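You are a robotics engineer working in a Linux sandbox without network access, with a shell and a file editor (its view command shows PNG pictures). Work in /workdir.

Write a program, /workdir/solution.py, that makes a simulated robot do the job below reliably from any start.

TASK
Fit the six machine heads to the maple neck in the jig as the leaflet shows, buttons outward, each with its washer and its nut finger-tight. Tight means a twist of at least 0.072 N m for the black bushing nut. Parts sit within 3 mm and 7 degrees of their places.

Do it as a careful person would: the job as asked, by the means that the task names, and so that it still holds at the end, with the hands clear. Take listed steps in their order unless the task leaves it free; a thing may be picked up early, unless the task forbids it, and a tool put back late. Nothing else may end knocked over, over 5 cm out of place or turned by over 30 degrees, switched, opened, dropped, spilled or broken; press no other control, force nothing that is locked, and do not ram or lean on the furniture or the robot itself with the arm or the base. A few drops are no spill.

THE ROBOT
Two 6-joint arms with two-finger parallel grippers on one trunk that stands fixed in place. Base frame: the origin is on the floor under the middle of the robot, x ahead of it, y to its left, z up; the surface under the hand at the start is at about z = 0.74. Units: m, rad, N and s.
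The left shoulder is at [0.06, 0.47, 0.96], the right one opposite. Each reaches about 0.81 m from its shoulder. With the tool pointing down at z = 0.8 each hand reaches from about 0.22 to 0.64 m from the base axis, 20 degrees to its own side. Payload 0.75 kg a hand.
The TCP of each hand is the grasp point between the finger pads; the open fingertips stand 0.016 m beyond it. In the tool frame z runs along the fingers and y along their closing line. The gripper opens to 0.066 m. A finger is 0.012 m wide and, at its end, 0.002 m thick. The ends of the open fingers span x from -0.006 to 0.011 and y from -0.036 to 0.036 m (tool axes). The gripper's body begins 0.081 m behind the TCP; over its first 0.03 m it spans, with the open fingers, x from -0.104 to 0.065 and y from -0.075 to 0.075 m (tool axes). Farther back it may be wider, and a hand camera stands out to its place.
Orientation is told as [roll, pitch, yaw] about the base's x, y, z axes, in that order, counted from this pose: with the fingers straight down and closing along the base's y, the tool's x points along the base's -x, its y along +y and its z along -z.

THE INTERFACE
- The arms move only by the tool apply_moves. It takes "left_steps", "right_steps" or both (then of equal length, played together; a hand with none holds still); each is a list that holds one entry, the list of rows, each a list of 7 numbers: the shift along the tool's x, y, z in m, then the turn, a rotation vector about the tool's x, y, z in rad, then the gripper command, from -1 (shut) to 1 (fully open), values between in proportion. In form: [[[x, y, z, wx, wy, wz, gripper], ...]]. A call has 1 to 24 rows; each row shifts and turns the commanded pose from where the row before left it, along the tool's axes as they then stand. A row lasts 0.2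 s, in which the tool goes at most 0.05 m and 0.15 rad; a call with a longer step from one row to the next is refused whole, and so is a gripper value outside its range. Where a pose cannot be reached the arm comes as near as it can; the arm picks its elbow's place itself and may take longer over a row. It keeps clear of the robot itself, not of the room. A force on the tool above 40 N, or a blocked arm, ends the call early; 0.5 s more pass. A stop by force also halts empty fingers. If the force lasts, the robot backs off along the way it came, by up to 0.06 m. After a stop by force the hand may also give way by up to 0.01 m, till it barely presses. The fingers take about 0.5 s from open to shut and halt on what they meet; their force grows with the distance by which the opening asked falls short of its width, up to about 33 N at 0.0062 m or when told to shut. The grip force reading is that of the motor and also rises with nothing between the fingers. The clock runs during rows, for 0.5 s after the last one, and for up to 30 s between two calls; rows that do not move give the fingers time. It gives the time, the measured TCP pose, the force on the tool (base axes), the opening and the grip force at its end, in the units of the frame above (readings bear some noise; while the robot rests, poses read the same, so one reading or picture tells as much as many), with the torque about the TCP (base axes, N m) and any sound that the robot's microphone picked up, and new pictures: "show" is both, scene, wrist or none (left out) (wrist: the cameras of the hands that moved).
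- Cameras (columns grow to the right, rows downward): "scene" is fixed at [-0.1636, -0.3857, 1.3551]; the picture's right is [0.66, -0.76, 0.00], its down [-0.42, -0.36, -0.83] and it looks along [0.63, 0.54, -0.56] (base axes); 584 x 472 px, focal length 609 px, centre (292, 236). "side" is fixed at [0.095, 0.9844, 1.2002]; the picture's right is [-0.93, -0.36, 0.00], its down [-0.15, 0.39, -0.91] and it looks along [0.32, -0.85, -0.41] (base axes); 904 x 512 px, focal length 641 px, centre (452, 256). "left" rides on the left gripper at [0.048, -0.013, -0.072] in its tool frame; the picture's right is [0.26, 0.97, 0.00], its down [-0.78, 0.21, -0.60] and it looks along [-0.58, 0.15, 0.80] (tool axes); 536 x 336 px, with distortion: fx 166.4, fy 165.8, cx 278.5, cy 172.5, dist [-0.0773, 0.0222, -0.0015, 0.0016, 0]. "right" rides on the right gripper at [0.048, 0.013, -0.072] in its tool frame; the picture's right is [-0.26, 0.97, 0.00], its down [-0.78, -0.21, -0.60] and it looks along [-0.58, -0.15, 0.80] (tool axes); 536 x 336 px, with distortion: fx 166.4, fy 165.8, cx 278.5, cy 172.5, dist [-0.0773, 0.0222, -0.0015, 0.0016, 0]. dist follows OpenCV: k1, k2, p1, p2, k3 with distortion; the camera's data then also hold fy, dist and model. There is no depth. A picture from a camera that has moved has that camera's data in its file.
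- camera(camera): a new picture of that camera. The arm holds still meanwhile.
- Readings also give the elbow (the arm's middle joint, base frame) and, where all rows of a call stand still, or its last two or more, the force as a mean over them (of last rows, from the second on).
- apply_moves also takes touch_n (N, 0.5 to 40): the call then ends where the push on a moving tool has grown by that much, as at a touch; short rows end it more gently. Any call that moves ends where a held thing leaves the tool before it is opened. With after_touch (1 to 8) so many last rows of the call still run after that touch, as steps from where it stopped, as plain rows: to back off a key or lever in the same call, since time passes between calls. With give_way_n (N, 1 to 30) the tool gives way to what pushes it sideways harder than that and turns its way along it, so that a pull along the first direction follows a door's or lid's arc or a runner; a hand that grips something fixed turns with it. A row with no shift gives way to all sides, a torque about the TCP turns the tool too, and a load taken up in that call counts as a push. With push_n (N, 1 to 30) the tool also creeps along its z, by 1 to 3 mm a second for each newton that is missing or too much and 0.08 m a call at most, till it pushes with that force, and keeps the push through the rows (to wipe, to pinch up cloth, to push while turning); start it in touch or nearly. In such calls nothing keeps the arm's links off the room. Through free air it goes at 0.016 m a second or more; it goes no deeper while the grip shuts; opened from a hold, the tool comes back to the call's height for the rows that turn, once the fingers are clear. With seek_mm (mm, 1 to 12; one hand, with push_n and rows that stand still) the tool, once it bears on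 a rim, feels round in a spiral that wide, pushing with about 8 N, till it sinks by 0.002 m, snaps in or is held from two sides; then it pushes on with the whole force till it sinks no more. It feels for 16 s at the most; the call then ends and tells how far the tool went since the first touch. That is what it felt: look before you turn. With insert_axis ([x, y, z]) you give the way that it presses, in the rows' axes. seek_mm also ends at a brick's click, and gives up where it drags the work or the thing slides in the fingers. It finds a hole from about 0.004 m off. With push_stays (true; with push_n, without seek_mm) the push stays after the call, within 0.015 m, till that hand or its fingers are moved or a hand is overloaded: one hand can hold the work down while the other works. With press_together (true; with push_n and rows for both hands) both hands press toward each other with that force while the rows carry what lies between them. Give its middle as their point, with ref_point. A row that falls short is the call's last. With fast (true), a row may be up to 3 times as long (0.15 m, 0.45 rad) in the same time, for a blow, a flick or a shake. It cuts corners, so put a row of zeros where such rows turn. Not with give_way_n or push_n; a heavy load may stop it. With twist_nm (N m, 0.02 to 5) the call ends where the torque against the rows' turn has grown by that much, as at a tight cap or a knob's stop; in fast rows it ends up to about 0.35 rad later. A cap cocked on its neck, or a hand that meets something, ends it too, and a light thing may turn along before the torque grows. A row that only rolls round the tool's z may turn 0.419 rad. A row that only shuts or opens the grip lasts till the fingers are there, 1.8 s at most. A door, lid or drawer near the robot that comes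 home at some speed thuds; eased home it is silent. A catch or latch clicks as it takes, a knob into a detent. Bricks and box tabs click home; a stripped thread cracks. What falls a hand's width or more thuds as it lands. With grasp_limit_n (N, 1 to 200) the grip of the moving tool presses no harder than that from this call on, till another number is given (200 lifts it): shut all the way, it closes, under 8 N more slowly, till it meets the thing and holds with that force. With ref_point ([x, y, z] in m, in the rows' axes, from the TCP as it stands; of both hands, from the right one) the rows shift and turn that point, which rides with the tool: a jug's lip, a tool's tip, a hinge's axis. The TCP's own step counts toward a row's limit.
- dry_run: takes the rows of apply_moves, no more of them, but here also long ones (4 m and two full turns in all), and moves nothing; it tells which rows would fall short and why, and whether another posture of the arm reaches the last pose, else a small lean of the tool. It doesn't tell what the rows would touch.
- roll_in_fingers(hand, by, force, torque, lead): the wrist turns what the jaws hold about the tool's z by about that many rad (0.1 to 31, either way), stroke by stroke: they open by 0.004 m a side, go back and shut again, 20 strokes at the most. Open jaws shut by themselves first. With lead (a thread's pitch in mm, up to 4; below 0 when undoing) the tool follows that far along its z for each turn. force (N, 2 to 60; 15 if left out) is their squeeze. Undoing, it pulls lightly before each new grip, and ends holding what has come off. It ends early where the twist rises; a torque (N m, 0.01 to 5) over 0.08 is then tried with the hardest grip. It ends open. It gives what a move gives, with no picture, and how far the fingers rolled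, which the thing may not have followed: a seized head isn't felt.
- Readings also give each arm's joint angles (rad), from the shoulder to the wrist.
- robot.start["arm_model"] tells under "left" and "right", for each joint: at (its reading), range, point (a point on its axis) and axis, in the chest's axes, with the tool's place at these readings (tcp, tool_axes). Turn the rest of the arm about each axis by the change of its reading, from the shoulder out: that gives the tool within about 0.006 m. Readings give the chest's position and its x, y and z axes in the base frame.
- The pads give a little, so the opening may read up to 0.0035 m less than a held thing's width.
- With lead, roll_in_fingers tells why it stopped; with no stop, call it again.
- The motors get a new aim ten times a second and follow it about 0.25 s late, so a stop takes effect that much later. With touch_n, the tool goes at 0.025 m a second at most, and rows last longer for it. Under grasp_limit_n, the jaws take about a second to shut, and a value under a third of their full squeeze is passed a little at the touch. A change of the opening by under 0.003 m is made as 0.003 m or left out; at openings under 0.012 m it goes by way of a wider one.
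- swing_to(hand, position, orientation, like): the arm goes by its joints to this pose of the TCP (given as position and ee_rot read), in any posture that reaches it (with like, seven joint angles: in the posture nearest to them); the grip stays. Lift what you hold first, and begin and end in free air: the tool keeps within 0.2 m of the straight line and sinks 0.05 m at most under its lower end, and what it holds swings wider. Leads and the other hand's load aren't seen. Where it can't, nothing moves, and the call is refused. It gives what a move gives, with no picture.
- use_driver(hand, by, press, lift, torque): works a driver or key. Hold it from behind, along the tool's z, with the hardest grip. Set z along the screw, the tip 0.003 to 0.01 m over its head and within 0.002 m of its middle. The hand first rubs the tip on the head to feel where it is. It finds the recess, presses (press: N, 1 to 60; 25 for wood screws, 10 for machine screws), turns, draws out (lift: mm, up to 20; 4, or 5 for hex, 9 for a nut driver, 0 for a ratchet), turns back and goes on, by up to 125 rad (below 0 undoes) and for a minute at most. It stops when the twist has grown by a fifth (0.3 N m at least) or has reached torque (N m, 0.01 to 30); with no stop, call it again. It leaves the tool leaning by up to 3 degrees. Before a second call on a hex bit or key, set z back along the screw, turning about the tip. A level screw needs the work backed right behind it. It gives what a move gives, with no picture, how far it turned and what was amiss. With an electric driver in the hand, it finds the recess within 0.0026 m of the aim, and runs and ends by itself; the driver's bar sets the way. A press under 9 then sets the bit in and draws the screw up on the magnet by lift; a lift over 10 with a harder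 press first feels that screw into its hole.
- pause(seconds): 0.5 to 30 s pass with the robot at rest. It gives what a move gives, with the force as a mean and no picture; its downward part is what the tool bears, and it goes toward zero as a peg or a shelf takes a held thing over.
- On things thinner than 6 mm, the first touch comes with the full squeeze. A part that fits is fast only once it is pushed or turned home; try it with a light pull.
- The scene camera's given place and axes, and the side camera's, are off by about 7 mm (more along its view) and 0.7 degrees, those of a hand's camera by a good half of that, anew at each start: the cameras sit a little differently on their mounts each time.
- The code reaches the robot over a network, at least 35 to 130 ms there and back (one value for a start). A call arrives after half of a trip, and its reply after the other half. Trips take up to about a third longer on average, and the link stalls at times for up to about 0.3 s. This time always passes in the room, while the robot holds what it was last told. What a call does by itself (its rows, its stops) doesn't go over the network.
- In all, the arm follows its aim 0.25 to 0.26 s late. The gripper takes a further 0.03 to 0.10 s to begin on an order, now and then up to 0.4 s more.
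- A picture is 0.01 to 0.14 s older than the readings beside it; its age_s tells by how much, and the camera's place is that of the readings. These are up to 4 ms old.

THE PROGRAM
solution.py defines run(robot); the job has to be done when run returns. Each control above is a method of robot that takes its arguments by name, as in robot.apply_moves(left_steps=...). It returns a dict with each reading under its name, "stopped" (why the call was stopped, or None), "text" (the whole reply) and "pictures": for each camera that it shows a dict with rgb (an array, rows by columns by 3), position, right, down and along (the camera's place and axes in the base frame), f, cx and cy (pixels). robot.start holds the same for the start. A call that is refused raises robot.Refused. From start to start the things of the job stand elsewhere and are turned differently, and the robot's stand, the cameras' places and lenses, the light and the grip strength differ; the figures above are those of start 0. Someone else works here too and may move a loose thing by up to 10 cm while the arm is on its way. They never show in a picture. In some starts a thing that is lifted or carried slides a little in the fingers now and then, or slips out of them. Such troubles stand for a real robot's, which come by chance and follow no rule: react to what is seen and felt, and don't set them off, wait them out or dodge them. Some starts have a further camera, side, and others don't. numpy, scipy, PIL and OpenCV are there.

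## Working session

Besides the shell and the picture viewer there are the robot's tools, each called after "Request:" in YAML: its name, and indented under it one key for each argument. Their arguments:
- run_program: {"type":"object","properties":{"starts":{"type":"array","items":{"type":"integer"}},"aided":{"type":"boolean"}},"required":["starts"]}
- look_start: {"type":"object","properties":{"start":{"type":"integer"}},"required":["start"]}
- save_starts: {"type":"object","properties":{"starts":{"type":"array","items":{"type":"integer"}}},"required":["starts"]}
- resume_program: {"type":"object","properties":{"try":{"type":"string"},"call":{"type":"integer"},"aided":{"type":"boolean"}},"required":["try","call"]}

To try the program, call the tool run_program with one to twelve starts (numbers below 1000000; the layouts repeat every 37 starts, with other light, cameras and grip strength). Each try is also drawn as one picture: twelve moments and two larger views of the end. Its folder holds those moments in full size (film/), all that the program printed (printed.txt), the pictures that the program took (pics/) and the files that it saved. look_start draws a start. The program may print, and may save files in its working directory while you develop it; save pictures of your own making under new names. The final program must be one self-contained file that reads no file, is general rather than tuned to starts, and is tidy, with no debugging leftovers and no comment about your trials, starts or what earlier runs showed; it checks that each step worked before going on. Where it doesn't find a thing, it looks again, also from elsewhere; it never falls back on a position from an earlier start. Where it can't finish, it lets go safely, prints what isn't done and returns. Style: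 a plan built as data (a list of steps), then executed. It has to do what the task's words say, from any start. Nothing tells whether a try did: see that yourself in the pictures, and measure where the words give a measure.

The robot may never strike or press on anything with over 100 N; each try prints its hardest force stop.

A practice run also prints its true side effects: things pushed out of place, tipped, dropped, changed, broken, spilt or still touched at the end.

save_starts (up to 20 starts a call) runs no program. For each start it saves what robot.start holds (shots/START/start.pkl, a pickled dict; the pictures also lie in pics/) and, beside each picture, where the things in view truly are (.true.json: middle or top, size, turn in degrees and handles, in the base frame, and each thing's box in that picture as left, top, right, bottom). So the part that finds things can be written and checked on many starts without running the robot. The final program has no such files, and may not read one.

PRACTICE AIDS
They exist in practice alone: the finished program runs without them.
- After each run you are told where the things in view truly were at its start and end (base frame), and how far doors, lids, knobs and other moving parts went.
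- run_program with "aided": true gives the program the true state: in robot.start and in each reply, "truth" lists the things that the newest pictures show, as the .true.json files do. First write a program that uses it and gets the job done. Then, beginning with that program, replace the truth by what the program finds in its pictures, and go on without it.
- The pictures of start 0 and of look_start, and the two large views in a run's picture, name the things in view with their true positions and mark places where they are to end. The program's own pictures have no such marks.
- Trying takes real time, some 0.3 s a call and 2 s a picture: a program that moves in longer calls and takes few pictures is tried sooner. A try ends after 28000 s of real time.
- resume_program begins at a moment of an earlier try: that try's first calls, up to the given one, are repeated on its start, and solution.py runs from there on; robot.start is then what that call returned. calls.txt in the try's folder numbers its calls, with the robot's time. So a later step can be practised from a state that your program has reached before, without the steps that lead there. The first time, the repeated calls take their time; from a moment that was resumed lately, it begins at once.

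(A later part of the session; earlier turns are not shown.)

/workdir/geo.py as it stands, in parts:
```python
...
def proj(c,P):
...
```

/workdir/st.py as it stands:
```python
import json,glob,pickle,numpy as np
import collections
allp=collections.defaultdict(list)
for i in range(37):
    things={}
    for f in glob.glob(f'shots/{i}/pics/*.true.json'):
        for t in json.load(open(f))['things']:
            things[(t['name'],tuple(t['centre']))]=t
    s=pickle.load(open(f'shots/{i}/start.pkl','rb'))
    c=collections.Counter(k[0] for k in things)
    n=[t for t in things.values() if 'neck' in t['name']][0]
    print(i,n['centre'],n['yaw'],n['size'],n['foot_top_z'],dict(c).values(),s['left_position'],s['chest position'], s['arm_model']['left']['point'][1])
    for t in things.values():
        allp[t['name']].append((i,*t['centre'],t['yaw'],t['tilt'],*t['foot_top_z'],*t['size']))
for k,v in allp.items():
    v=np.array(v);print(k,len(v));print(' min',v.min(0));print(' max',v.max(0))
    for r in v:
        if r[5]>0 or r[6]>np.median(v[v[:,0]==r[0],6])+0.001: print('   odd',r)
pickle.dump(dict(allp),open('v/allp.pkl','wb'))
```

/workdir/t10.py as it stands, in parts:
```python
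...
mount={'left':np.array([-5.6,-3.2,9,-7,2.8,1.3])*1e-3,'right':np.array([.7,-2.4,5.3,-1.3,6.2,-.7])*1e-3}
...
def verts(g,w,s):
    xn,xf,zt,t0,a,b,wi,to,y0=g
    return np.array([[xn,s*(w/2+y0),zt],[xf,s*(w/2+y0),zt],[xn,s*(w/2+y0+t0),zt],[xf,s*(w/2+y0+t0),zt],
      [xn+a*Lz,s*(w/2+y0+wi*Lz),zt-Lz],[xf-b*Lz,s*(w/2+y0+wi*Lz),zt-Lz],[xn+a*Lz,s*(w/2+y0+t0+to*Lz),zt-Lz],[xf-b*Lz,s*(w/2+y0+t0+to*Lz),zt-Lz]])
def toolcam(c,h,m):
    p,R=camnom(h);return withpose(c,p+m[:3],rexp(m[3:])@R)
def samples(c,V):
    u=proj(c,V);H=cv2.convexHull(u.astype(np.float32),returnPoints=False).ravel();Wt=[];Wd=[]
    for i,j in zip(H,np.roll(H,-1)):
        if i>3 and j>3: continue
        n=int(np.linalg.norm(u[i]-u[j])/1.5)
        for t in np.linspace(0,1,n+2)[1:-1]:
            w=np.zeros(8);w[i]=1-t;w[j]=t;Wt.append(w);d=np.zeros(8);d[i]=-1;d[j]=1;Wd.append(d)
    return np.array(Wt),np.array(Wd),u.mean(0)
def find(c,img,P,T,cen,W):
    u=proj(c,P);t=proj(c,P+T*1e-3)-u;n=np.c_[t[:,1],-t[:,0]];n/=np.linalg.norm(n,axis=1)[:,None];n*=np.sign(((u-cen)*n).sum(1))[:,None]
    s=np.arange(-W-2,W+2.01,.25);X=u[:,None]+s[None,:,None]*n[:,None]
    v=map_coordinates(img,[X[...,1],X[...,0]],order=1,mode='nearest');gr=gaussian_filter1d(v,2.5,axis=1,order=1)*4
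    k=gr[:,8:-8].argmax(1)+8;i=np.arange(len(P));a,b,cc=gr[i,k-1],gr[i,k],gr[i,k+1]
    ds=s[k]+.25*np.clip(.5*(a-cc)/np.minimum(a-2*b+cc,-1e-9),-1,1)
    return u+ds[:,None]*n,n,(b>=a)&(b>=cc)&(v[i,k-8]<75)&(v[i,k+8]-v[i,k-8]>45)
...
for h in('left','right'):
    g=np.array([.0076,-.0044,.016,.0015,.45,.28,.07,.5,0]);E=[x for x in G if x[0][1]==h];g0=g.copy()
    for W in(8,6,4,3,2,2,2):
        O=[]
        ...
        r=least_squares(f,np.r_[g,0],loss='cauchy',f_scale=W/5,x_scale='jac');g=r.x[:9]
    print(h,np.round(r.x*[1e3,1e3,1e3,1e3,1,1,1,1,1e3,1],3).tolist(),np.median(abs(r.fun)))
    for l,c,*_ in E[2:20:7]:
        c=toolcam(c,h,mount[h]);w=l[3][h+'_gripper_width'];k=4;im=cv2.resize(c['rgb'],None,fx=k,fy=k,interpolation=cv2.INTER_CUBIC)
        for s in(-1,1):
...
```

View /workdir/v/a.png

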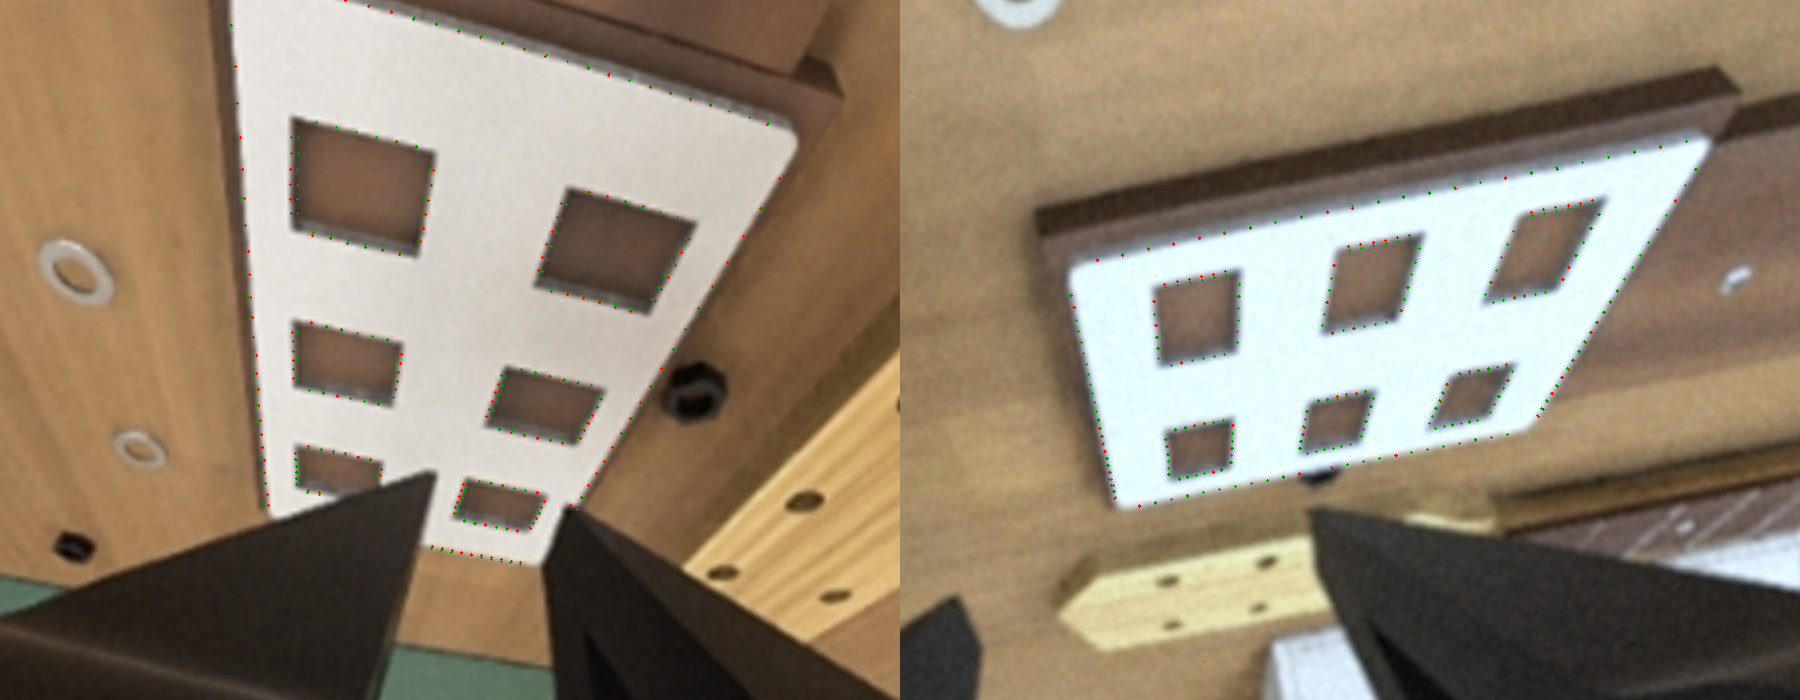

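```bash
cd /workdir; python3 - <<'E'
s=open('t10.py').read()
s=s.replace("for W in(8,6,4,3,2,2,2):","for W in():").replace("    print(h,np.round(r.x","    #").replace("im=cv2.resize(c['rgb']","im=cv2.resize(((c['rgb']/255.)**.5*255).astype(np.uint8)").replace("E[2:20:7]","[[e for e in E if abs(e[0][3][h+'_gripper_width']-w)<.003][1] for w in(.066,.033,.0165)]")
open('t11.py','w').write(s)
E
python3 t11.py && echo ok
```

```text
ok
```

View /workdir/v/a.png

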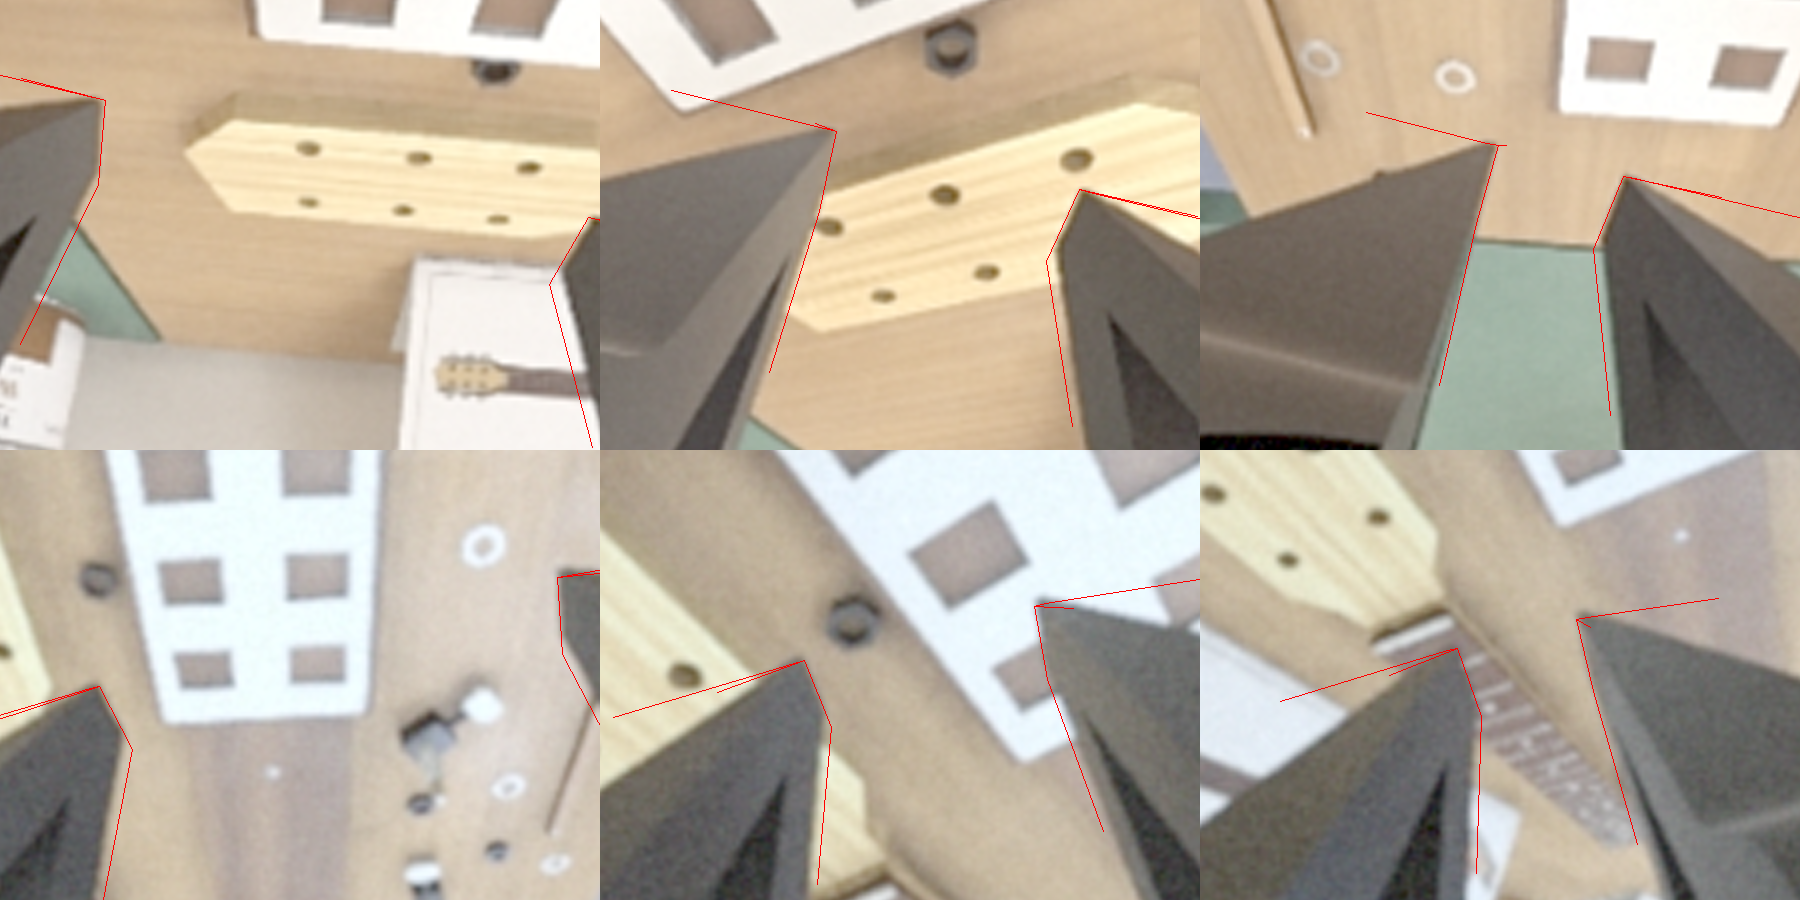

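```bash
cd /workdir; sed -i 's/g=np.array(\[.0076,-.0044,.016,.0015,.45,.28,.07,.5,0\])/g=np.array([.0076,-.0044,.016,.001,.25,.42,.09,.5,0])/' t10.py; python3 t10.py
```

```text
left [5.536, 7.569, 14.165, -1.117, 0.246, 1.428, 0.082, 0.389, 2.653, 5.437] 0.11324297671980998
right [8.229, -1.488, 16.25, 1.796, 0.176, 0.385, 0.11, 0.508, 0.081, -0.009] 0.18108639188500442
```

```bash
cd /workdir; cat > t11.py <<'E'
exec(open('t10.py').read().split('ims=[]')[0])
g=np.array([.0076,-.0034,.016,.0012,.2,.40,.1,.5,0]);g0=g.copy();dm={'left':np.zeros(6),'right':np.zeros(6)}
for W in(3,3,2,2,2,2):
    O=[]
    for l,c0,*_ in G:
        h=l[1];c=toolcam(c0,h,mount[h]+dm[h]);w=l[3][h+'_gripper_width'];img=c['rgb'].max(2).astype(float)
        if w<.01:continue
        for s in(-1,1):
            V=verts(g,w,s);A,B,cen=samples(c,V);u,n,ok=find(c,img,A@V,B@V,cen,W);O.append((h,c0,w,s,A[ok],u[ok],n[ok]))
    def f(x):
        cs={h:toolcam(c0,h,mount[h]+d) for h,d in(('left',x[9:15]),('right',x[15:21]))}
        return np.concatenate([((proj(cs[h],A@verts(x[:9],w,s))-u)*n).sum(1)+x[21+(h=='left')] for h,c0,w,s,A,u,n in O]+[x[21:]*10,(x[:9]-g0)*np.array([1e2,1e2,1e2,1e3,2,2,3,2,1e3]),x[9:21]*np.tile([1e3,1e3,1e3,300,300,300],2)])
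    r=least_squares(f,np.r_[g,dm['left'],dm['right'],0,0],loss='soft_l1',f_scale=W/5,x_scale='jac');g=r.x[:9];dm={'left':r.x[9:15],'right':r.x[15:21]}
    print(np.round(g*[1e3,1e3,1e3,1e3,1,1,1,1,1e3],3).tolist(),r.x[9:21]*1000,np.round(r.x[21:],2).tolist(),'%.3f'%np.median(abs(r.fun)),len(r.fun))
E
python3 t11.py
```

```text
[8.254, -1.536, 15.611, 1.85, 0.205, 0.358, 0.098, 0.426, -0.016] [ 0.3  0.4  0.6  0.5  0.   8.1 -0.3 -0.1 -0.6 -3.3  1.4  3.4] [-0.17, 0.01] 0.097 5431
[8.212, -1.653, 15.711, 1.66, 0.203, 0.352, 0.095, 0.437, -0.001] [ 0.2  0.5  0.6  0.9 -0.3  8.4 -0.3 -0.2 -0.6 -4.1  0.6  3. ] [-0.14, 0.01] 0.094 5378
[8.219, -1.647, 15.715, 1.662, 0.203, 0.351, 0.095, 0.437, -0.009] [ 0.2  0.5  0.6  1.1 -0.4  8.5 -0.3 -0.2 -0.6 -3.8  0.7  3.2] [-0.16, 0.0] 0.093 5350
[8.22, -1.646, 15.718, 1.655, 0.203, 0.351, 0.095, 0.438, -0.009] [ 0.2  0.5  0.6  1.1 -0.4  8.5 -0.3 -0.2 -0.6 -3.9  0.7  3.2] [-0.16, 0.0] 0.093 5358
[8.221, -1.646, 15.716, 1.653, 0.203, 0.351, 0.095, 0.438, -0.01] [ 0.2  0.5  0.6  1.1 -0.4  8.5 -0.3 -0.2 -0.6 -3.9  0.7  3.2] [-0.16, 0.0] 0.093 5356
[8.221, -1.646, 15.716, 1.653, 0.203, 0.351, 0.095, 0.438, -0.01] [ 0.2  0.5  0.6  1.1 -0.4  8.5 -0.3 -0.2 -0.6 -3.9  0.7  3.2] [-0.16, 0.0] 0.093 5356
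```

```bash
cd /workdir; mkdir -p src old; mv t?.py t1?.py kin.py st.py old/
cat > src/a_base.py <<'E'
"""Fit six machine heads, the neck, six washers and six nuts in the jig.

Lengths are in metres and angles in radians. Places are given in the jig's frame: its origin lies on the
bench under the middle of the white plate, x points away from the robot, y toward the heel rest, z up.
"""
import itertools

import cv2
import numpy as np
from scipy.ndimage import gaussian_filter1d, map_coordinates
from scipy.optimize import least_squares

MM = 1e-3
DEG = np.pi / 180
UP = np.array([0.0, 0.0, 1.0])
BENCH_Z = 0.74


class Setback(Exception):
    """A step did not work out; it may be tried again."""


# ---------------------------------------------------------------------------------------------- geometry

def rot(vector):
    return cv2.Rodrigues(np.asarray(vector, float))[0]


def rotvec(matrix):
    skew = np.array([matrix[2, 1] - matrix[1, 2], matrix[0, 2] - matrix[2, 0], matrix[1, 0] - matrix[0, 1]]) / 2
    sine, cosine = np.linalg.norm(skew), (np.trace(matrix) - 1) / 2
    if cosine < -0.99:
        return cv2.Rodrigues(np.ascontiguousarray(matrix))[0].ravel()
    return skew if sine < 1e-12 else skew * np.arctan2(sine, cosine) / sine


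def rot_y(angle):
    c, s = np.cos(angle), np.sin(angle)
    return np.array([[c, 0, s], [0, 1.0, 0], [-s, 0, c]])


def rot_z(angle):
    c, s = np.cos(angle), np.sin(angle)
    return np.array([[c, -s, 0], [s, c, 0], [0, 0, 1.0]])


def frame(place=(0, 0, 0), axes=None):
    pose = np.eye(4)
    pose[:3, 3] = place
    if axes is not None:
        pose[:3, :3] = axes
    return pose


def inverse(pose):
    return frame(-pose[:3, :3].T @ pose[:3, 3], pose[:3, :3].T)


def apply(pose, points):
    return np.asarray(points, float) @ pose[:3, :3].T + pose[:3, 3]


def twist(six):
    return frame(six[:3], rot(six[3:6]))


def untwist(pose):
    return np.r_[pose[:3, 3], rotvec(pose[:3, :3])]


def shifted(pose, by):
    return frame(pose[:3, 3] + by, pose[:3, :3])


def between(a, b, share):
    turn = rotvec(a[:3, :3].T @ b[:3, :3])
    return frame(a[:3, 3] + share * (b[:3, 3] - a[:3, 3]), a[:3, :3] @ rot(share * turn))


def wrap(angle, period=2 * np.pi):
    return (angle + period / 2) % period - period / 2


def unit(vector):
    return vector / np.linalg.norm(vector, axis=-1, keepdims=True)


def heading_of(vector):
    return np.arctan2(vector[1], vector[0])


def along(heading):
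    return np.array([np.cos(heading), np.sin(heading), 0.0])


FINGERS_DOWN = np.diag([-1.0, 1.0, -1.0])


def hand_axes(heading, tilt=0.0):
    """Tool axes with a level closing line and the fingers leaning by `tilt` toward `heading`."""
    return rot_z(heading) @ rot_y(-tilt) @ FINGERS_DOWN


E
cat > src/b_arm.py <<'E'
# -------------------------------------------------------------------------------------------------- arms

JOINTS = [0, 1, 3, 4, 5, 6]
UPPER_ARM, FOREARM, WRIST_TO_TCP = np.array([0.05955, 0.0, 0.3]), 0.3, 0.1997
TCP_TO_TIPS = frame([3.3 * MM, 0, 15.7 * MM])
FULL_OPENING = 0.066
LOWEST = np.array([-3.0, -1.7, 0.33, -2.9, -1.75, -2.98])
HIGHEST = np.array([3.0, 1.195, 2.9, 2.9, 2.12, 2.98])
FRICTION = np.array([2.3, 16.0, 8.5, 3.5, 4.5, 2.5]) * 1e-3    # half the dead band of each joint
NOTICED = np.array([1.0, 2.0, 2.5, 2.0, 2.0, 2.0]) * 1e-3      # joint steps below this count as standing still


class Arm:
    """One arm: its kinematics, its calibration and closed-loop moves of the point between its fingertips."""

    def __init__(self, robot, side):
        self.robot, self.side = robot, side
        mirror = 1.0 if side == "left" else -1.0
        self.signs = np.array([-mirror, 1, 1, -mirror, 1, -mirror])
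        self.shoulder = np.array(robot.start["arm_model"][side]["point"][1]) + robot.start["chest position"]
        view, right = unit(np.array([-0.5765, 0.1532 * mirror, 0.8026])), np.array([0.2568 * mirror, 0.9665, 0])
        right = unit(right - view * (right @ view))
        self.mount = frame([0.048, -0.013 * mirror, -0.072], np.array([right, np.cross(view, right), view]).T)
        self.errors = np.zeros(18)                  # joint zeros, camera mount, shoulder
        self.base = frame([0, 0, -BENCH_Z])         # from the robot's base frame to the jig's
        self.opening = FULL_OPENING
        self.read(robot.start)
        self.lead = self.droop(self.q)              # how far the motors' aim is ahead of the readings

    # Kinematics of the readings, in the robot's base frame.

    def forward(self, q, jacobian=False):
        q = q * self.signs
        waist = rot_z(q[0])
        elbow = self.shoulder + waist @ rot_y(q[1]) @ UPPER_ARM
        forearm = waist @ rot_y(q[1] + q[2])
        wrist = elbow + forearm[:, 2] * FOREARM
        rolled = forearm @ rot_z(q[3])
        axes = rolled @ rot_y(q[4]) @ rot_z(q[5])
        tcp = wrist + axes[:, 2] * WRIST_TO_TCP
        if not jacobian:
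            return frame(tcp, axes)
        pins = np.array([UP, waist[:, 1], waist[:, 1], forearm[:, 2], rolled[:, 1], axes[:, 2]]) * self.signs[:, None]
        levers = tcp - np.array([self.shoulder, self.shoulder, elbow, wrist, wrist, wrist])
        return np.vstack([np.cross(pins, levers).T, pins.T])

    def backward(self, tcp):
        wrist = tcp[:3, 3] - tcp[:3, 2] * WRIST_TO_TCP - self.shoulder
        upper, crook = np.linalg.norm(UPPER_ARM), np.arctan2(UPPER_ARM[0], UPPER_ARM[2])
        cosine = (wrist @ wrist - upper ** 2 - FOREARM ** 2) / (2 * upper * FOREARM)
        if abs(cosine) > 1:
            return None
        bend, waist = np.arccos(cosine), heading_of(wrist)
        lift = (np.arctan2(np.hypot(*wrist[:2]), wrist[2]) - crook
                - np.arctan2(FOREARM * np.sin(bend), upper + FOREARM * cosine))
        rest = (rot_z(waist) @ rot_y(lift + bend + crook)).T @ tcp[:3, :3]
        return self.signs * [waist, lift, bend + crook, np.arctan2(rest[1, 2], rest[0, 2]),
                             np.arccos(np.clip(rest[2, 2], -1, 1)), np.arctan2(rest[2, 1], -rest[2, 0])]

    def read(self, reply):
        self.reply = reply
        roll, pitch, yaw = reply[self.side + "_ee_rot"]
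        axes = rot_z(yaw) @ rot_y(pitch) @ rot([roll, 0, 0]) @ FINGERS_DOWN
        q = np.array(reply[self.side + "_joint angles"])[JOINTS]
        rough = self.forward(q)
        miss = np.r_[reply[self.side + "_position"] - rough[:3, 3], rotvec(axes @ rough[:3, :3].T)]
        weights = np.array([10, 10, 10, 1, 1, 1.0])
        system = np.vstack([self.forward(q, True) * weights[:, None], np.eye(6)])
        self.q = q + np.linalg.lstsq(system, np.r_[miss * weights, np.zeros(6)], rcond=None)[0]
        self.width = reply[self.side + "_gripper_width"]

    # Calibrated poses, in the jig's frame.

    def footing(self, errors):
        return frame(self.shoulder) @ twist(errors[12:]) @ frame(-self.shoulder)

    def camera_pose(self, q, errors, base):
        return base @ self.footing(errors) @ self.forward(q + errors[:6]) @ self.mount @ twist(errors[6:12])

    def pose_at(self, q):
        return self.base @ self.footing(self.errors) @ self.forward(q + self.errors[:6]) @ TCP_TO_TIPS

    @property
    def pose(self):
        return self.pose_at(self.q)

    @property
    def root(self):
        return apply(self.base, self.shoulder)

    def solve(self, pose, slack=0.0):
        """The joint readings that put the fingertips at `pose`, or None where it is out of reach."""
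        q = self.backward(inverse(self.base @ self.footing(self.errors)) @ pose @ inverse(TCP_TO_TIPS))
        if q is None:
            return None
        q = wrap(q - self.errors[:6])
        fits = (q >= LOWEST - slack).all() and (q <= HIGHEST + slack).all() and q[4] > 0.12 - slack
        return q if fits else None

    def joints_for(self, pose):
        q = self.solve(pose, slack=0.025)
        if q is None:
            raise Setback(f"the {self.side} hand does not reach {np.round(pose[:3, 3], 3)}")
        return q

    # Moves.

    @staticmethod
    def droop(q):
        """The lead with which a joint rests in the middle of its dead band."""
        return np.array([0, -18.0 * np.sin(q[1] + 0.2), 6.0, 0, -4.0, 0]) * 1e-3

    def rows(self, aims):
        grip = 2 * self.opening / FULL_OPENING - 1
        poses = [self.forward(q) for q in [self.q + self.lead, *aims]]
        return [[*map(float, untwist(inverse(a) @ b)), float(grip)] for a, b in zip(poses, poses[1:])]

    def took(self, reply, aim, free):
        """Take in a reply. In free air the joints' dead bands tell how far the aim can be from the readings."""
        before = self.q
        self.read(reply)
        self.lead = aim - self.q
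        droop, moved = self.droop(self.q), self.q - before
        if reply["stopped"]:
            self.lead = droop
        elif free:
            sliding = np.abs(moved) > 3 * NOTICED
            self.lead += 0.4 * sliding * (droop + FRICTION * np.sign(moved) - self.lead)
            self.lead = np.clip(self.lead, droop - FRICTION - 0.006, droop + FRICTION + 0.006)

    def play(self, aims, free=True, look=False, **options):
        """Send the motors through `aims`, one a row."""
        aims = list(aims)
        while aims:
            batch, aims = aims[:24], aims[24:]
            show = {"show": "wrist"} if look and not aims else {}
            reply = self.robot.apply_moves(**{self.side + "_steps": [self.rows(batch)]}, **show, **options)
            self.took(reply, batch[-1], free)
            if reply["stopped"]:
                break
        return self.reply["stopped"]

    def aims_along(self, goals, stride, straight):
        """Aims that lead through the fingertip poses `goals`, each pushed ahead by the friction to be met."""
        path = [self.q]
        for goal in goals:
            start, end = self.pose_at(path[-1]), self.joints_for(goal)
            lever = np.abs(end - path[-1])
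            if straight:
                step = untwist(inverse(start) @ goal)
                count = int(np.ceil(max(np.linalg.norm(step[:3]) / stride, np.linalg.norm(step[3:]) / 0.09, 1e-3)))
                path += [self.joints_for(between(start, goal, (i + 1) / count)) for i in range(count)]
            else:
                count = int(np.ceil(max(lever @ [0.7, 0.6, 0.4, 0.2, 0.2, 0] / stride, lever.sum() / 0.12, 1e-3)))
                path += list(np.linspace(path[-1], end, count + 1)[1:])
        aims, anchor, push = [], self.q.copy(), np.clip(self.lead - self.droop(self.q), -FRICTION, FRICTION)
        for q in path[1:]:
            moving = np.abs(q - anchor) > NOTICED
            push = np.where(moving, FRICTION * np.sign(q - anchor), push)
            anchor = np.where(moving, q, anchor)
            aims.append(q + self.droop(q) + push)
        return self.in_rows(aims)

    def in_rows(self, aims):
        """Keep aims within the joints' ranges and split steps that are too long for one row."""
        rows, last = [], self.q + self.lead
        for aim in aims:
            aim = np.clip(aim, LOWEST - 0.06, HIGHEST + 0.025)
            step = untwist(inverse(self.forward(last)) @ self.forward(aim))
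            count = int(max(np.linalg.norm(step[:3]) / 0.045, np.linalg.norm(step[3:]) / 0.135)) + 1
            rows += list(np.linspace(last, aim, count + 1)[1:])
            last = aim
        return rows

    def move(self, *goals, stride=0.03, straight=True, rest=0, **options):
        aims = self.aims_along(goals, stride, straight)
        return self.play(aims + aims[-1:] * rest, **options)

    def hold(self, rows=1, **options):
        return self.play([self.q + self.lead] * rows, **options)

    def settle(self, goal, across=0.5 * MM, height=1.0 * MM, turn=0.8 * DEG, tries=12):
        """Close in on `goal` until the readings say that the fingertips are there."""
        target = self.joints_for(goal)
        for _ in range(tries):
            pose = self.pose
            miss, askew = goal[:3, 3] - pose[:3, 3], rotvec(goal[:3, :3] @ pose[:3, :3].T)
            if np.hypot(*miss[:2]) < across and abs(miss[2]) < height and np.linalg.norm(askew) < turn:
                return True
            step = self.fewest_joints(target - self.q, across, height, turn)
            droop = self.droop(self.q)
            aim = self.q + np.where(step != 0, step + droop + FRICTION * np.sign(step),
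                                    np.clip(self.lead, droop - 0.6 * FRICTION, droop + 0.6 * FRICTION))
            stuck = self.q
            self.play(self.in_rows([aim]))
            refused = (step != 0) & ((self.q - stuck) * np.sign(step) < 0.3 * np.abs(step))
            self.lead -= refused * np.sign(step) * 0.3 * FRICTION
        return False

    def fewest_joints(self, miss, across, height, turn):
        """The joint step that best makes up for the joint error `miss`, counting each joint that moves as a risk."""
        weights = 1 / np.array([across, across, height, turn, turn, turn])
        effect = self.forward(self.q, True) * weights[:, None]
        wanted, scatter = effect @ miss, np.sum((effect * NOTICED) ** 2, axis=0)
        options = []
        for used in itertools.product((False, True), repeat=6):
            used, step = np.array(used), np.zeros(6)
            if used.any():
                part = effect[:, used]
                step[used] = np.linalg.solve(part.T @ part + 200 * np.eye(used.sum()), part.T @ wanted)
                options.append((np.sum((wanted - effect @ step) ** 2) + 0.3 * scatter[used].sum(), step))
        return min(options, key=lambda option: option[0])[1]

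    def grip(self, opening, force=None, **options):
        self.opening = opening
        if force:
            options["grasp_limit_n"] = force
        self.hold(free=False, **options)
        return self.width

    def look(self):
        """A picture from the hand's camera, taken at rest."""
        self.hold(2, free=False, look=True)
        return self.seen()

    def seen(self):
        return View(self.reply["pictures"][self.side], self)


E
cat > src/c_view.py <<'E'
# ------------------------------------------------------------------------------------------------ cameras

class View:
    """A picture from a hand's camera, with the pose from which it was taken."""

    def __init__(self, picture, arm):
        self.rgb = np.asarray(picture["rgb"], np.float32)
        self.focal = np.array([picture["f"], picture.get("fy", picture["f"])])
        self.centre = np.array([picture["cx"], picture["cy"]]) - 0.5
        self.dist = np.array(picture.get("dist", np.zeros(5)), float)
        self.arm, self.q, self.width = arm, arm.q.copy(), arm.width
        self.locate()

    def locate(self):
        self.pose = self.arm.camera_pose(self.q, self.arm.errors, self.arm.base)
        self.tips = self.arm.pose_at(self.q)

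    def project(self, points, pose=None):
        pose = self.pose if pose is None else pose
        local = (np.asarray(points, float) - pose[:3, 3]) @ pose[:3, :3]
        depth = np.maximum(local[..., 2], 1e-4)
        x, y = np.clip(local[..., 0] / depth, -9, 9), np.clip(local[..., 1] / depth, -9, 9)
        k1, k2, p1, p2, k3 = self.dist
        r2 = x * x + y * y
        scale = 1 + r2 * (k1 + r2 * (k2 + r2 * k3))
        bent = [x * scale + 2 * p1 * x * y + p2 * (r2 + 2 * x * x), y * scale + p1 * (r2 + 2 * y * y) + 2 * p2 * x * y]
        return np.clip(np.stack(bent, -1) * self.focal + self.centre, -5000, 5000)

    def from_above(self, image, xs, ys, height):
        """`image` as it lies on a level plane; rows go with `xs` and columns with `ys`."""
        x, y = np.meshgrid(xs, ys, indexing="ij")
        pixels = self.project(np.stack([x, y, np.full_like(x, height)], -1)).astype(np.float32)
        return cv2.remap(image, pixels[..., 0], pixels[..., 1], cv2.INTER_LINEAR)

    def edges(self, image, points, tangents, outward, span, pose=None):
        """Near each model point, the steepest fall of `image` on the way outward.

        Gives the places found, the picture's outward normals, the values inside and outside, and which are sound.
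        """
        pixels = self.project(points, pose)
        way = self.project(points + 1e-4 * tangents, pose) - pixels
        normals = np.c_[way[:, 1], -way[:, 0]] / (np.linalg.norm(way, axis=1, keepdims=True) + 1e-12)
        normals *= np.sign(np.sum((self.project(points + 1e-4 * outward, pose) - pixels) * normals, 1))[:, None]
        steps = np.arange(-span - 2, span + 2.01, 0.25)
        spots = pixels[:, None] + steps[None, :, None] * normals[:, None]
        values = map_coordinates(image, [spots[..., 1], spots[..., 0]], order=1, cval=np.nan)
        sound = np.isfinite(values).all(1)
        values = np.nan_to_num(values)
        fall = -gaussian_filter1d(values, 2.5, axis=1, order=1)
        each, peak = np.arange(len(points)), fall[:, 8:-8].argmax(1) + 8
        before, top, after = fall[each, peak - 1], fall[each, peak], fall[each, peak + 1]
        offset = steps[peak] + 0.25 * np.clip(0.5 * (before - after) / np.minimum(before - 2 * top + after, -1e-9), -1, 1)
        sound &= (top >= before) & (top >= after) & (top > 0)
        return pixels + offset[:, None] * normals, normals, values[each, peak - 8], values[each, peak + 8], sound


def refine(misses, start, prior, softness, rounds=3):
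    """Robust Gauss-Newton. `prior` is (centre, spread) of the parameters; gives them and their information."""
    values, (centre, spread) = np.array(start, float), prior
    for _ in range(rounds):
        miss = misses(values)
        slopes = np.array([(misses(values + step) - miss) / 1e-6 for step in 1e-6 * np.eye(len(values))]).T
        weighted = slopes.T / (1 + (miss / softness) ** 2) / softness ** 2
        information = weighted @ slopes + np.diag(1 / np.square(spread))
        values -= np.linalg.solve(information, weighted @ miss + (values - centre) / np.square(spread))
    return values, information


# ------------------------------------------------------------------------------- the plate and calibration

PLATE_SIZE, PLATE_TOP, POCKET_SIZE = np.array([0.090, 0.140]), 0.016, np.array([0.025, 0.021])
POCKETS = [np.array([x, y, 0.0]) for x in (0.024, -0.024) for y in (-0.042, 0.0, 0.042)]


def rectangle(centre, size, count, margin):
    """Points on the sides of a level rectangle, with their outward normals."""
    points, normals = [], []
    for axis, sign, share in itertools.product((0, 1), (-1, 1), np.linspace(-1, 1, count)):
        normal, offset = np.zeros(3), np.zeros(3)
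        normal[axis], offset[1 - axis] = sign, share * (size[1 - axis] / 2 - margin)
        points.append(centre + offset + normal * size[axis] / 2)
        normals.append(normal)
    return np.array(points), np.array(normals)


def plate_edges():
    rim = rectangle(np.zeros(3), PLATE_SIZE, 24, 7 * MM)
    holes = [rectangle(pocket, POCKET_SIZE, 6, 3 * MM) for pocket in POCKETS]
    points = np.vstack([rim[0], *[hole[0] for hole in holes]]) + PLATE_TOP * UP
    return points, np.vstack([rim[1], *[-hole[1] for hole in holes]])


def spot_plate(view, xs, ys):
    """Search the stretch of bench `xs` by `ys` for the plate; gives the match's score and the plate's frame."""
    step = xs[1] - xs[0]
    flat = view.from_above(np.maximum(view.rgb[..., 2] / np.percentile(view.rgb[..., 2], 99.5), 0.3), xs, ys, PLATE_TOP)
    flat = np.maximum(flat, 0.3).astype(np.float32) + np.indices(flat.shape).sum(0).astype(np.float32) % 2 * 0.02
    rows, columns = int(0.056 / step), int(0.08 / step)
    grid = np.stack(np.meshgrid(np.arange(-rows, rows + 1), np.arange(-columns, columns + 1), indexing="ij"), -1) * step
    best = (0.0, None)
    for yaw, scale in itertools.product(np.arange(-12, 13, 4) * DEG, (0.93, 1.0, 1.07)):
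        local = grid @ rot_z(yaw)[:2, :2] / scale
        white = (np.abs(local) < PLATE_SIZE / 2).all(-1)
        for pocket in POCKETS:
            white &= ~(np.abs(local - pocket[:2]) < POCKET_SIZE / 2).all(-1)
        pattern = cv2.GaussianBlur(white.astype(np.float32), (0, 0), 2 * MM / step)
        _, score, _, (j, i) = cv2.minMaxLoc(cv2.matchTemplate(flat, pattern, cv2.TM_CCOEFF_NORMED))
        if score > best[0]:
            best = (score, frame([xs[i + rows], ys[j + columns], 0], rot_z(yaw)))
    return best


def fit_plate(view, pose, spans=(6, 4, 3, 2, 2)):
    """The camera's pose from the plate's edges, with its information matrix; None if too few edges fit."""
    points, outward = plate_edges()
    for span in spans:
        found, normals, inside, outside, sound = view.edges(view.rgb[..., 2], points, np.cross(outward, UP), outward, span, pose)
        white = np.percentile(inside, 80)
        sound &= (inside > 0.7 * white) & (outside < 0.7 * inside) & (outside > 0.15 * white)
        if sound.sum() < 50:
            return None

        def misses(x):
            return np.sum((view.project(points[sound], pose @ twist(x)) - found[sound]) * normals[sound], 1) + x[6]

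        spread = np.r_[[0.02] * 3, [0.01 * (7 - span)] * 3, 0.3]
        change, information = refine(misses, np.zeros(7), (np.zeros(7), spread), span / 5)
        agreeing = np.sum(np.abs(misses(change)) < 0.4)
        pose = pose @ twist(change)
    if agreeing < max(50, 0.7 * sound.sum()):
        return None
    return pose, np.linalg.inv(np.linalg.inv(information)[:6, :6] + np.diag(np.r_[[0.15 * MM] * 3, [1e-3] * 3] ** 2))


def finger_corners(width, side, length=0.025):
    """The corners of a finger's end piece, in the frame of the fingertips."""
    corners = []
    for back in (0.0, length):
        inner, outer = width / 2 + 0.095 * back, width / 2 + 1.65 * MM + 0.438 * back
        corners += [[x, side * y, -back] for y in (inner, outer) for x in (4.93 * MM + 0.203 * back, -4.93 * MM - 0.351 * back)]
    return np.array(corners)


def fit_fingers(views):
    """The camera's place on the hand, from the outline of the fingers, with its information matrix."""
    arm = views[0].arm
    mount, values = inverse(TCP_TO_TIPS) @ arm.mount, np.r_[arm.errors[6:12], 0]
    for span in (4, 3, 2, 2):
        pose, outlines = mount @ twist(values), []
        for view, side in itertools.product(views, (-1, 1)):
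            corners = finger_corners(view.width, side)
            hull = cv2.convexHull(view.project(corners, pose).astype(np.float32), returnPoints=False).ravel()
            for i, j in zip(hull, np.roll(hull, -1)):
                if min(i, j) < 4:
                    points = np.linspace(corners[i], corners[j], 14)[1:-1]
                    tangents = np.tile(unit(corners[j] - corners[i]), (12, 1))
                    found, normals, inside, outside, sound = view.edges(
                        255 - view.rgb.max(2), points, tangents, points - corners.mean(0), span, pose)
                    sound &= (inside > 170) & (inside - outside > 45)
                    outlines.append((points[sound], found[sound], normals[sound]))
        points, found, normals = map(np.vstack, zip(*outlines))

        def misses(x):
            return np.sum((views[0].project(points, mount @ twist(x)) - found) * normals, 1) + x[6]

        values, information = refine(misses, values, (np.zeros(7), np.r_[[0.01] * 3, [0.02] * 3, 0.1]), span / 5)
    spread = np.linalg.inv(information)[:6, :6] + np.diag(np.r_[[0.15 * MM] * 3, [2e-3] * 3] ** 2)
    return values[:6], np.linalg.inv(spread)


ERROR_SPREAD = np.r_[[0.015] * 3, [0.04] * 3, [6 * MM] * 3, [0.008] * 3, [0.7 * MM] * 3, [0.006, 0.006, 0.001]]


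def calibrate(arms, sightings, mounts):
    """Fit the jig's place and both arms' errors to the `sightings` of the plate and the `mounts` seen."""
    roots = [np.linalg.cholesky(information).T for _, _, information in sightings]

    def unpack(x):
        return inverse(frame(x[:3], rot_z(x[3]))), {arm: x[4 + 18 * i:22 + 18 * i] for i, arm in enumerate(arms)}

    def misses(x):
        base, errors = unpack(x)
        parts = [root @ untwist(inverse(pose) @ view.arm.camera_pose(view.q, errors[view.arm], base))
                 for root, (view, pose, _) in zip(roots, sightings)]
        parts += [np.linalg.cholesky(information).T @ (errors[arm][6:12] - mount) for arm, (mount, information) in mounts.items()]
        return np.concatenate([*parts, *[errors[arm] / ERROR_SPREAD for arm in arms], [(x[2] - BENCH_Z) / (2 * MM)]])

    jig = inverse(arms[0].base)
    start = np.concatenate([jig[:3, 3], [heading_of(jig[:, 0])], *[arm.errors for arm in arms]])
    result = least_squares(misses, start, loss="soft_l1", f_scale=3.0, x_scale=0.01, max_nfev=15)
    base, errors = unpack(result.x)
    for arm in arms:
        arm.base, arm.errors = base, errors[arm]
    for view, _, _ in sightings:
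        view.locate()


E
cat > devtools.py <<'E'
import pickle, time, os, sys
np.set_printoptions(precision=1, suppress=True, linewidth=200)
class FakeRobot:
    def __init__(self, start): self.start = start
def mm(v): return np.round(np.asarray(v) * 1000, 1).tolist()
def dump_view(v): return dict(rgb=v.rgb.astype(np.uint8), focal=v.focal, centre=v.centre, dist=v.dist, side=v.arm.side, q=v.q, width=v.width, pose=v.pose, tips=v.tips)
def load_view(d, arms=None):
    v = View.__new__(View); v.__dict__.update(d); v.rgb = d['rgb'].astype(np.float32); v.arm = arms[d['side']] if arms else None; return v
E
cat > build.sh <<'E'
#!/bin/bash
# build.sh [exp file]: lib.py for offline use; solution.py = lib + devtools + experiment
cd /workdir; cat src/*.py devtools.py > lib.py
if [ -n "$1" ]; then cat lib.py $1 > solution.py; else cat src/*.py > solution.py; fi
python3 -m py_compile solution.py
E
chmod +x build.sh; ./build.sh; cat > t1.py <<'E'
from lib import *
L=pickle.load(open('runs/005_start0/log.pkl','rb'));s=pickle.load(open('shots/0/start.pkl','rb'))
arms={h:Arm(FakeRobot(s),h) for h in('left','right')}
V=[]
for tag,h,cmd,r in L:
    if tag=='cal': arms[h].read(r);V.append(arms[h].seen())
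t=time.time();sc,J=spot_plate(V[0],np.arange(.25,.8,.002),np.arange(-.35,.3,.002));print(sc,mm(J[:3,3]),time.time()-t)
for a in arms.values():a.base=inverse(J)@a.base
S=[]
for v in V:
    v.locate();sc,J=spot_plate(v,np.arange(-.1,.1,.002),np.arange(-.12,.12,.002));r=fit_plate(v,inverse(J)@v.pose)
    if r:S.append((v,*r))
    else:print('no',sc)
print(len(S),time.time()-t)
for sub in(S[::3],S):
    A=list(arms.values());calibrate(A,sub,{});M={a:fit_fingers([v for v,_,_ in sub if v.arm is a and v.width>.01]) for a in A}
    for a in A:print(mm(a.errors[6:12]),mm(M[a][0]))
    calibrate(A,sub,M);print(time.time()-t,mm(inverse(A[0].base)[:3,3]))
    for a in A:print(mm(a.errors))
    E=[]
    for v,p,_ in S: v.locate();c=apply(inverse(p),[0,0,.016]);E.append(apply(v.pose,c)-[0,0,.016])
    print('rms',np.round(np.std(E,0)*1000,2).tolist(),mm(np.abs(E).max(0)))
E
python3 t1.py
```

```text
0.9451544284820557 [468.0, -52.0, 0.0] 0.0929114818572998
no 0.4015151560306549
51 2.9961464405059814
[-4.4, 1.7, 9.8, -1.0, -2.3, 9.1] [-4.0, -2.3, 10.4, -0.3, -0.5, 10.7]
[-5.6, -2.2, 0.6, -4.3, 6.9, 4.1] [-2.6, -2.8, 3.9, 5.6, 1.0, 5.2]
9.372427940368652 [462.9, -40.5, 740.2]
[8.3, 2.8, -3.1, -49.3, 14.6, -3.5, -4.0, -2.2, 10.4, 0.7, 0.1, 10.2, -0.0, 0.1, 0.3, -2.3, 3.1, -0.0]
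[-11.1, -6.2, -5.9, 50.8, -7.7, -31.8, -2.5, -2.9, 3.9, 7.2, -1.0, 2.9, 0.0, -0.1, -0.4, 4.8, 8.7, -0.1]
rms [0.25, 5.79, 0.24] [1.0, 41.6, 0.9]
[-4.4, -2.5, 10.7, 0.4, 4.9, 4.6] [-4.0, -2.2, 10.4, -0.2, -0.8, 10.9]
[-2.5, -2.6, 3.4, 6.8, 0.9, -0.4] [-2.5, -2.8, 3.9, 6.2, -0.2, 4.5]
23.044283866882324 [462.6, -40.6, 740.5]
[9.0, 1.0, -5.8, -49.1, 16.9, -2.1, -4.0, -2.3, 10.4, 0.3, 0.0, 10.9, -0.0, 0.4, 0.3, -0.2, 4.4, -0.0]
[-10.4, -6.7, -6.8, 49.8, -6.6, -32.0, -2.4, -2.8, 3.7, 7.1, -1.2, 2.9, 0.0, -0.4, -0.4, 5.2, 10.1, -0.0]
rms [0.22, 5.76, 0.23] [0.9, 41.4, 1.0]
```

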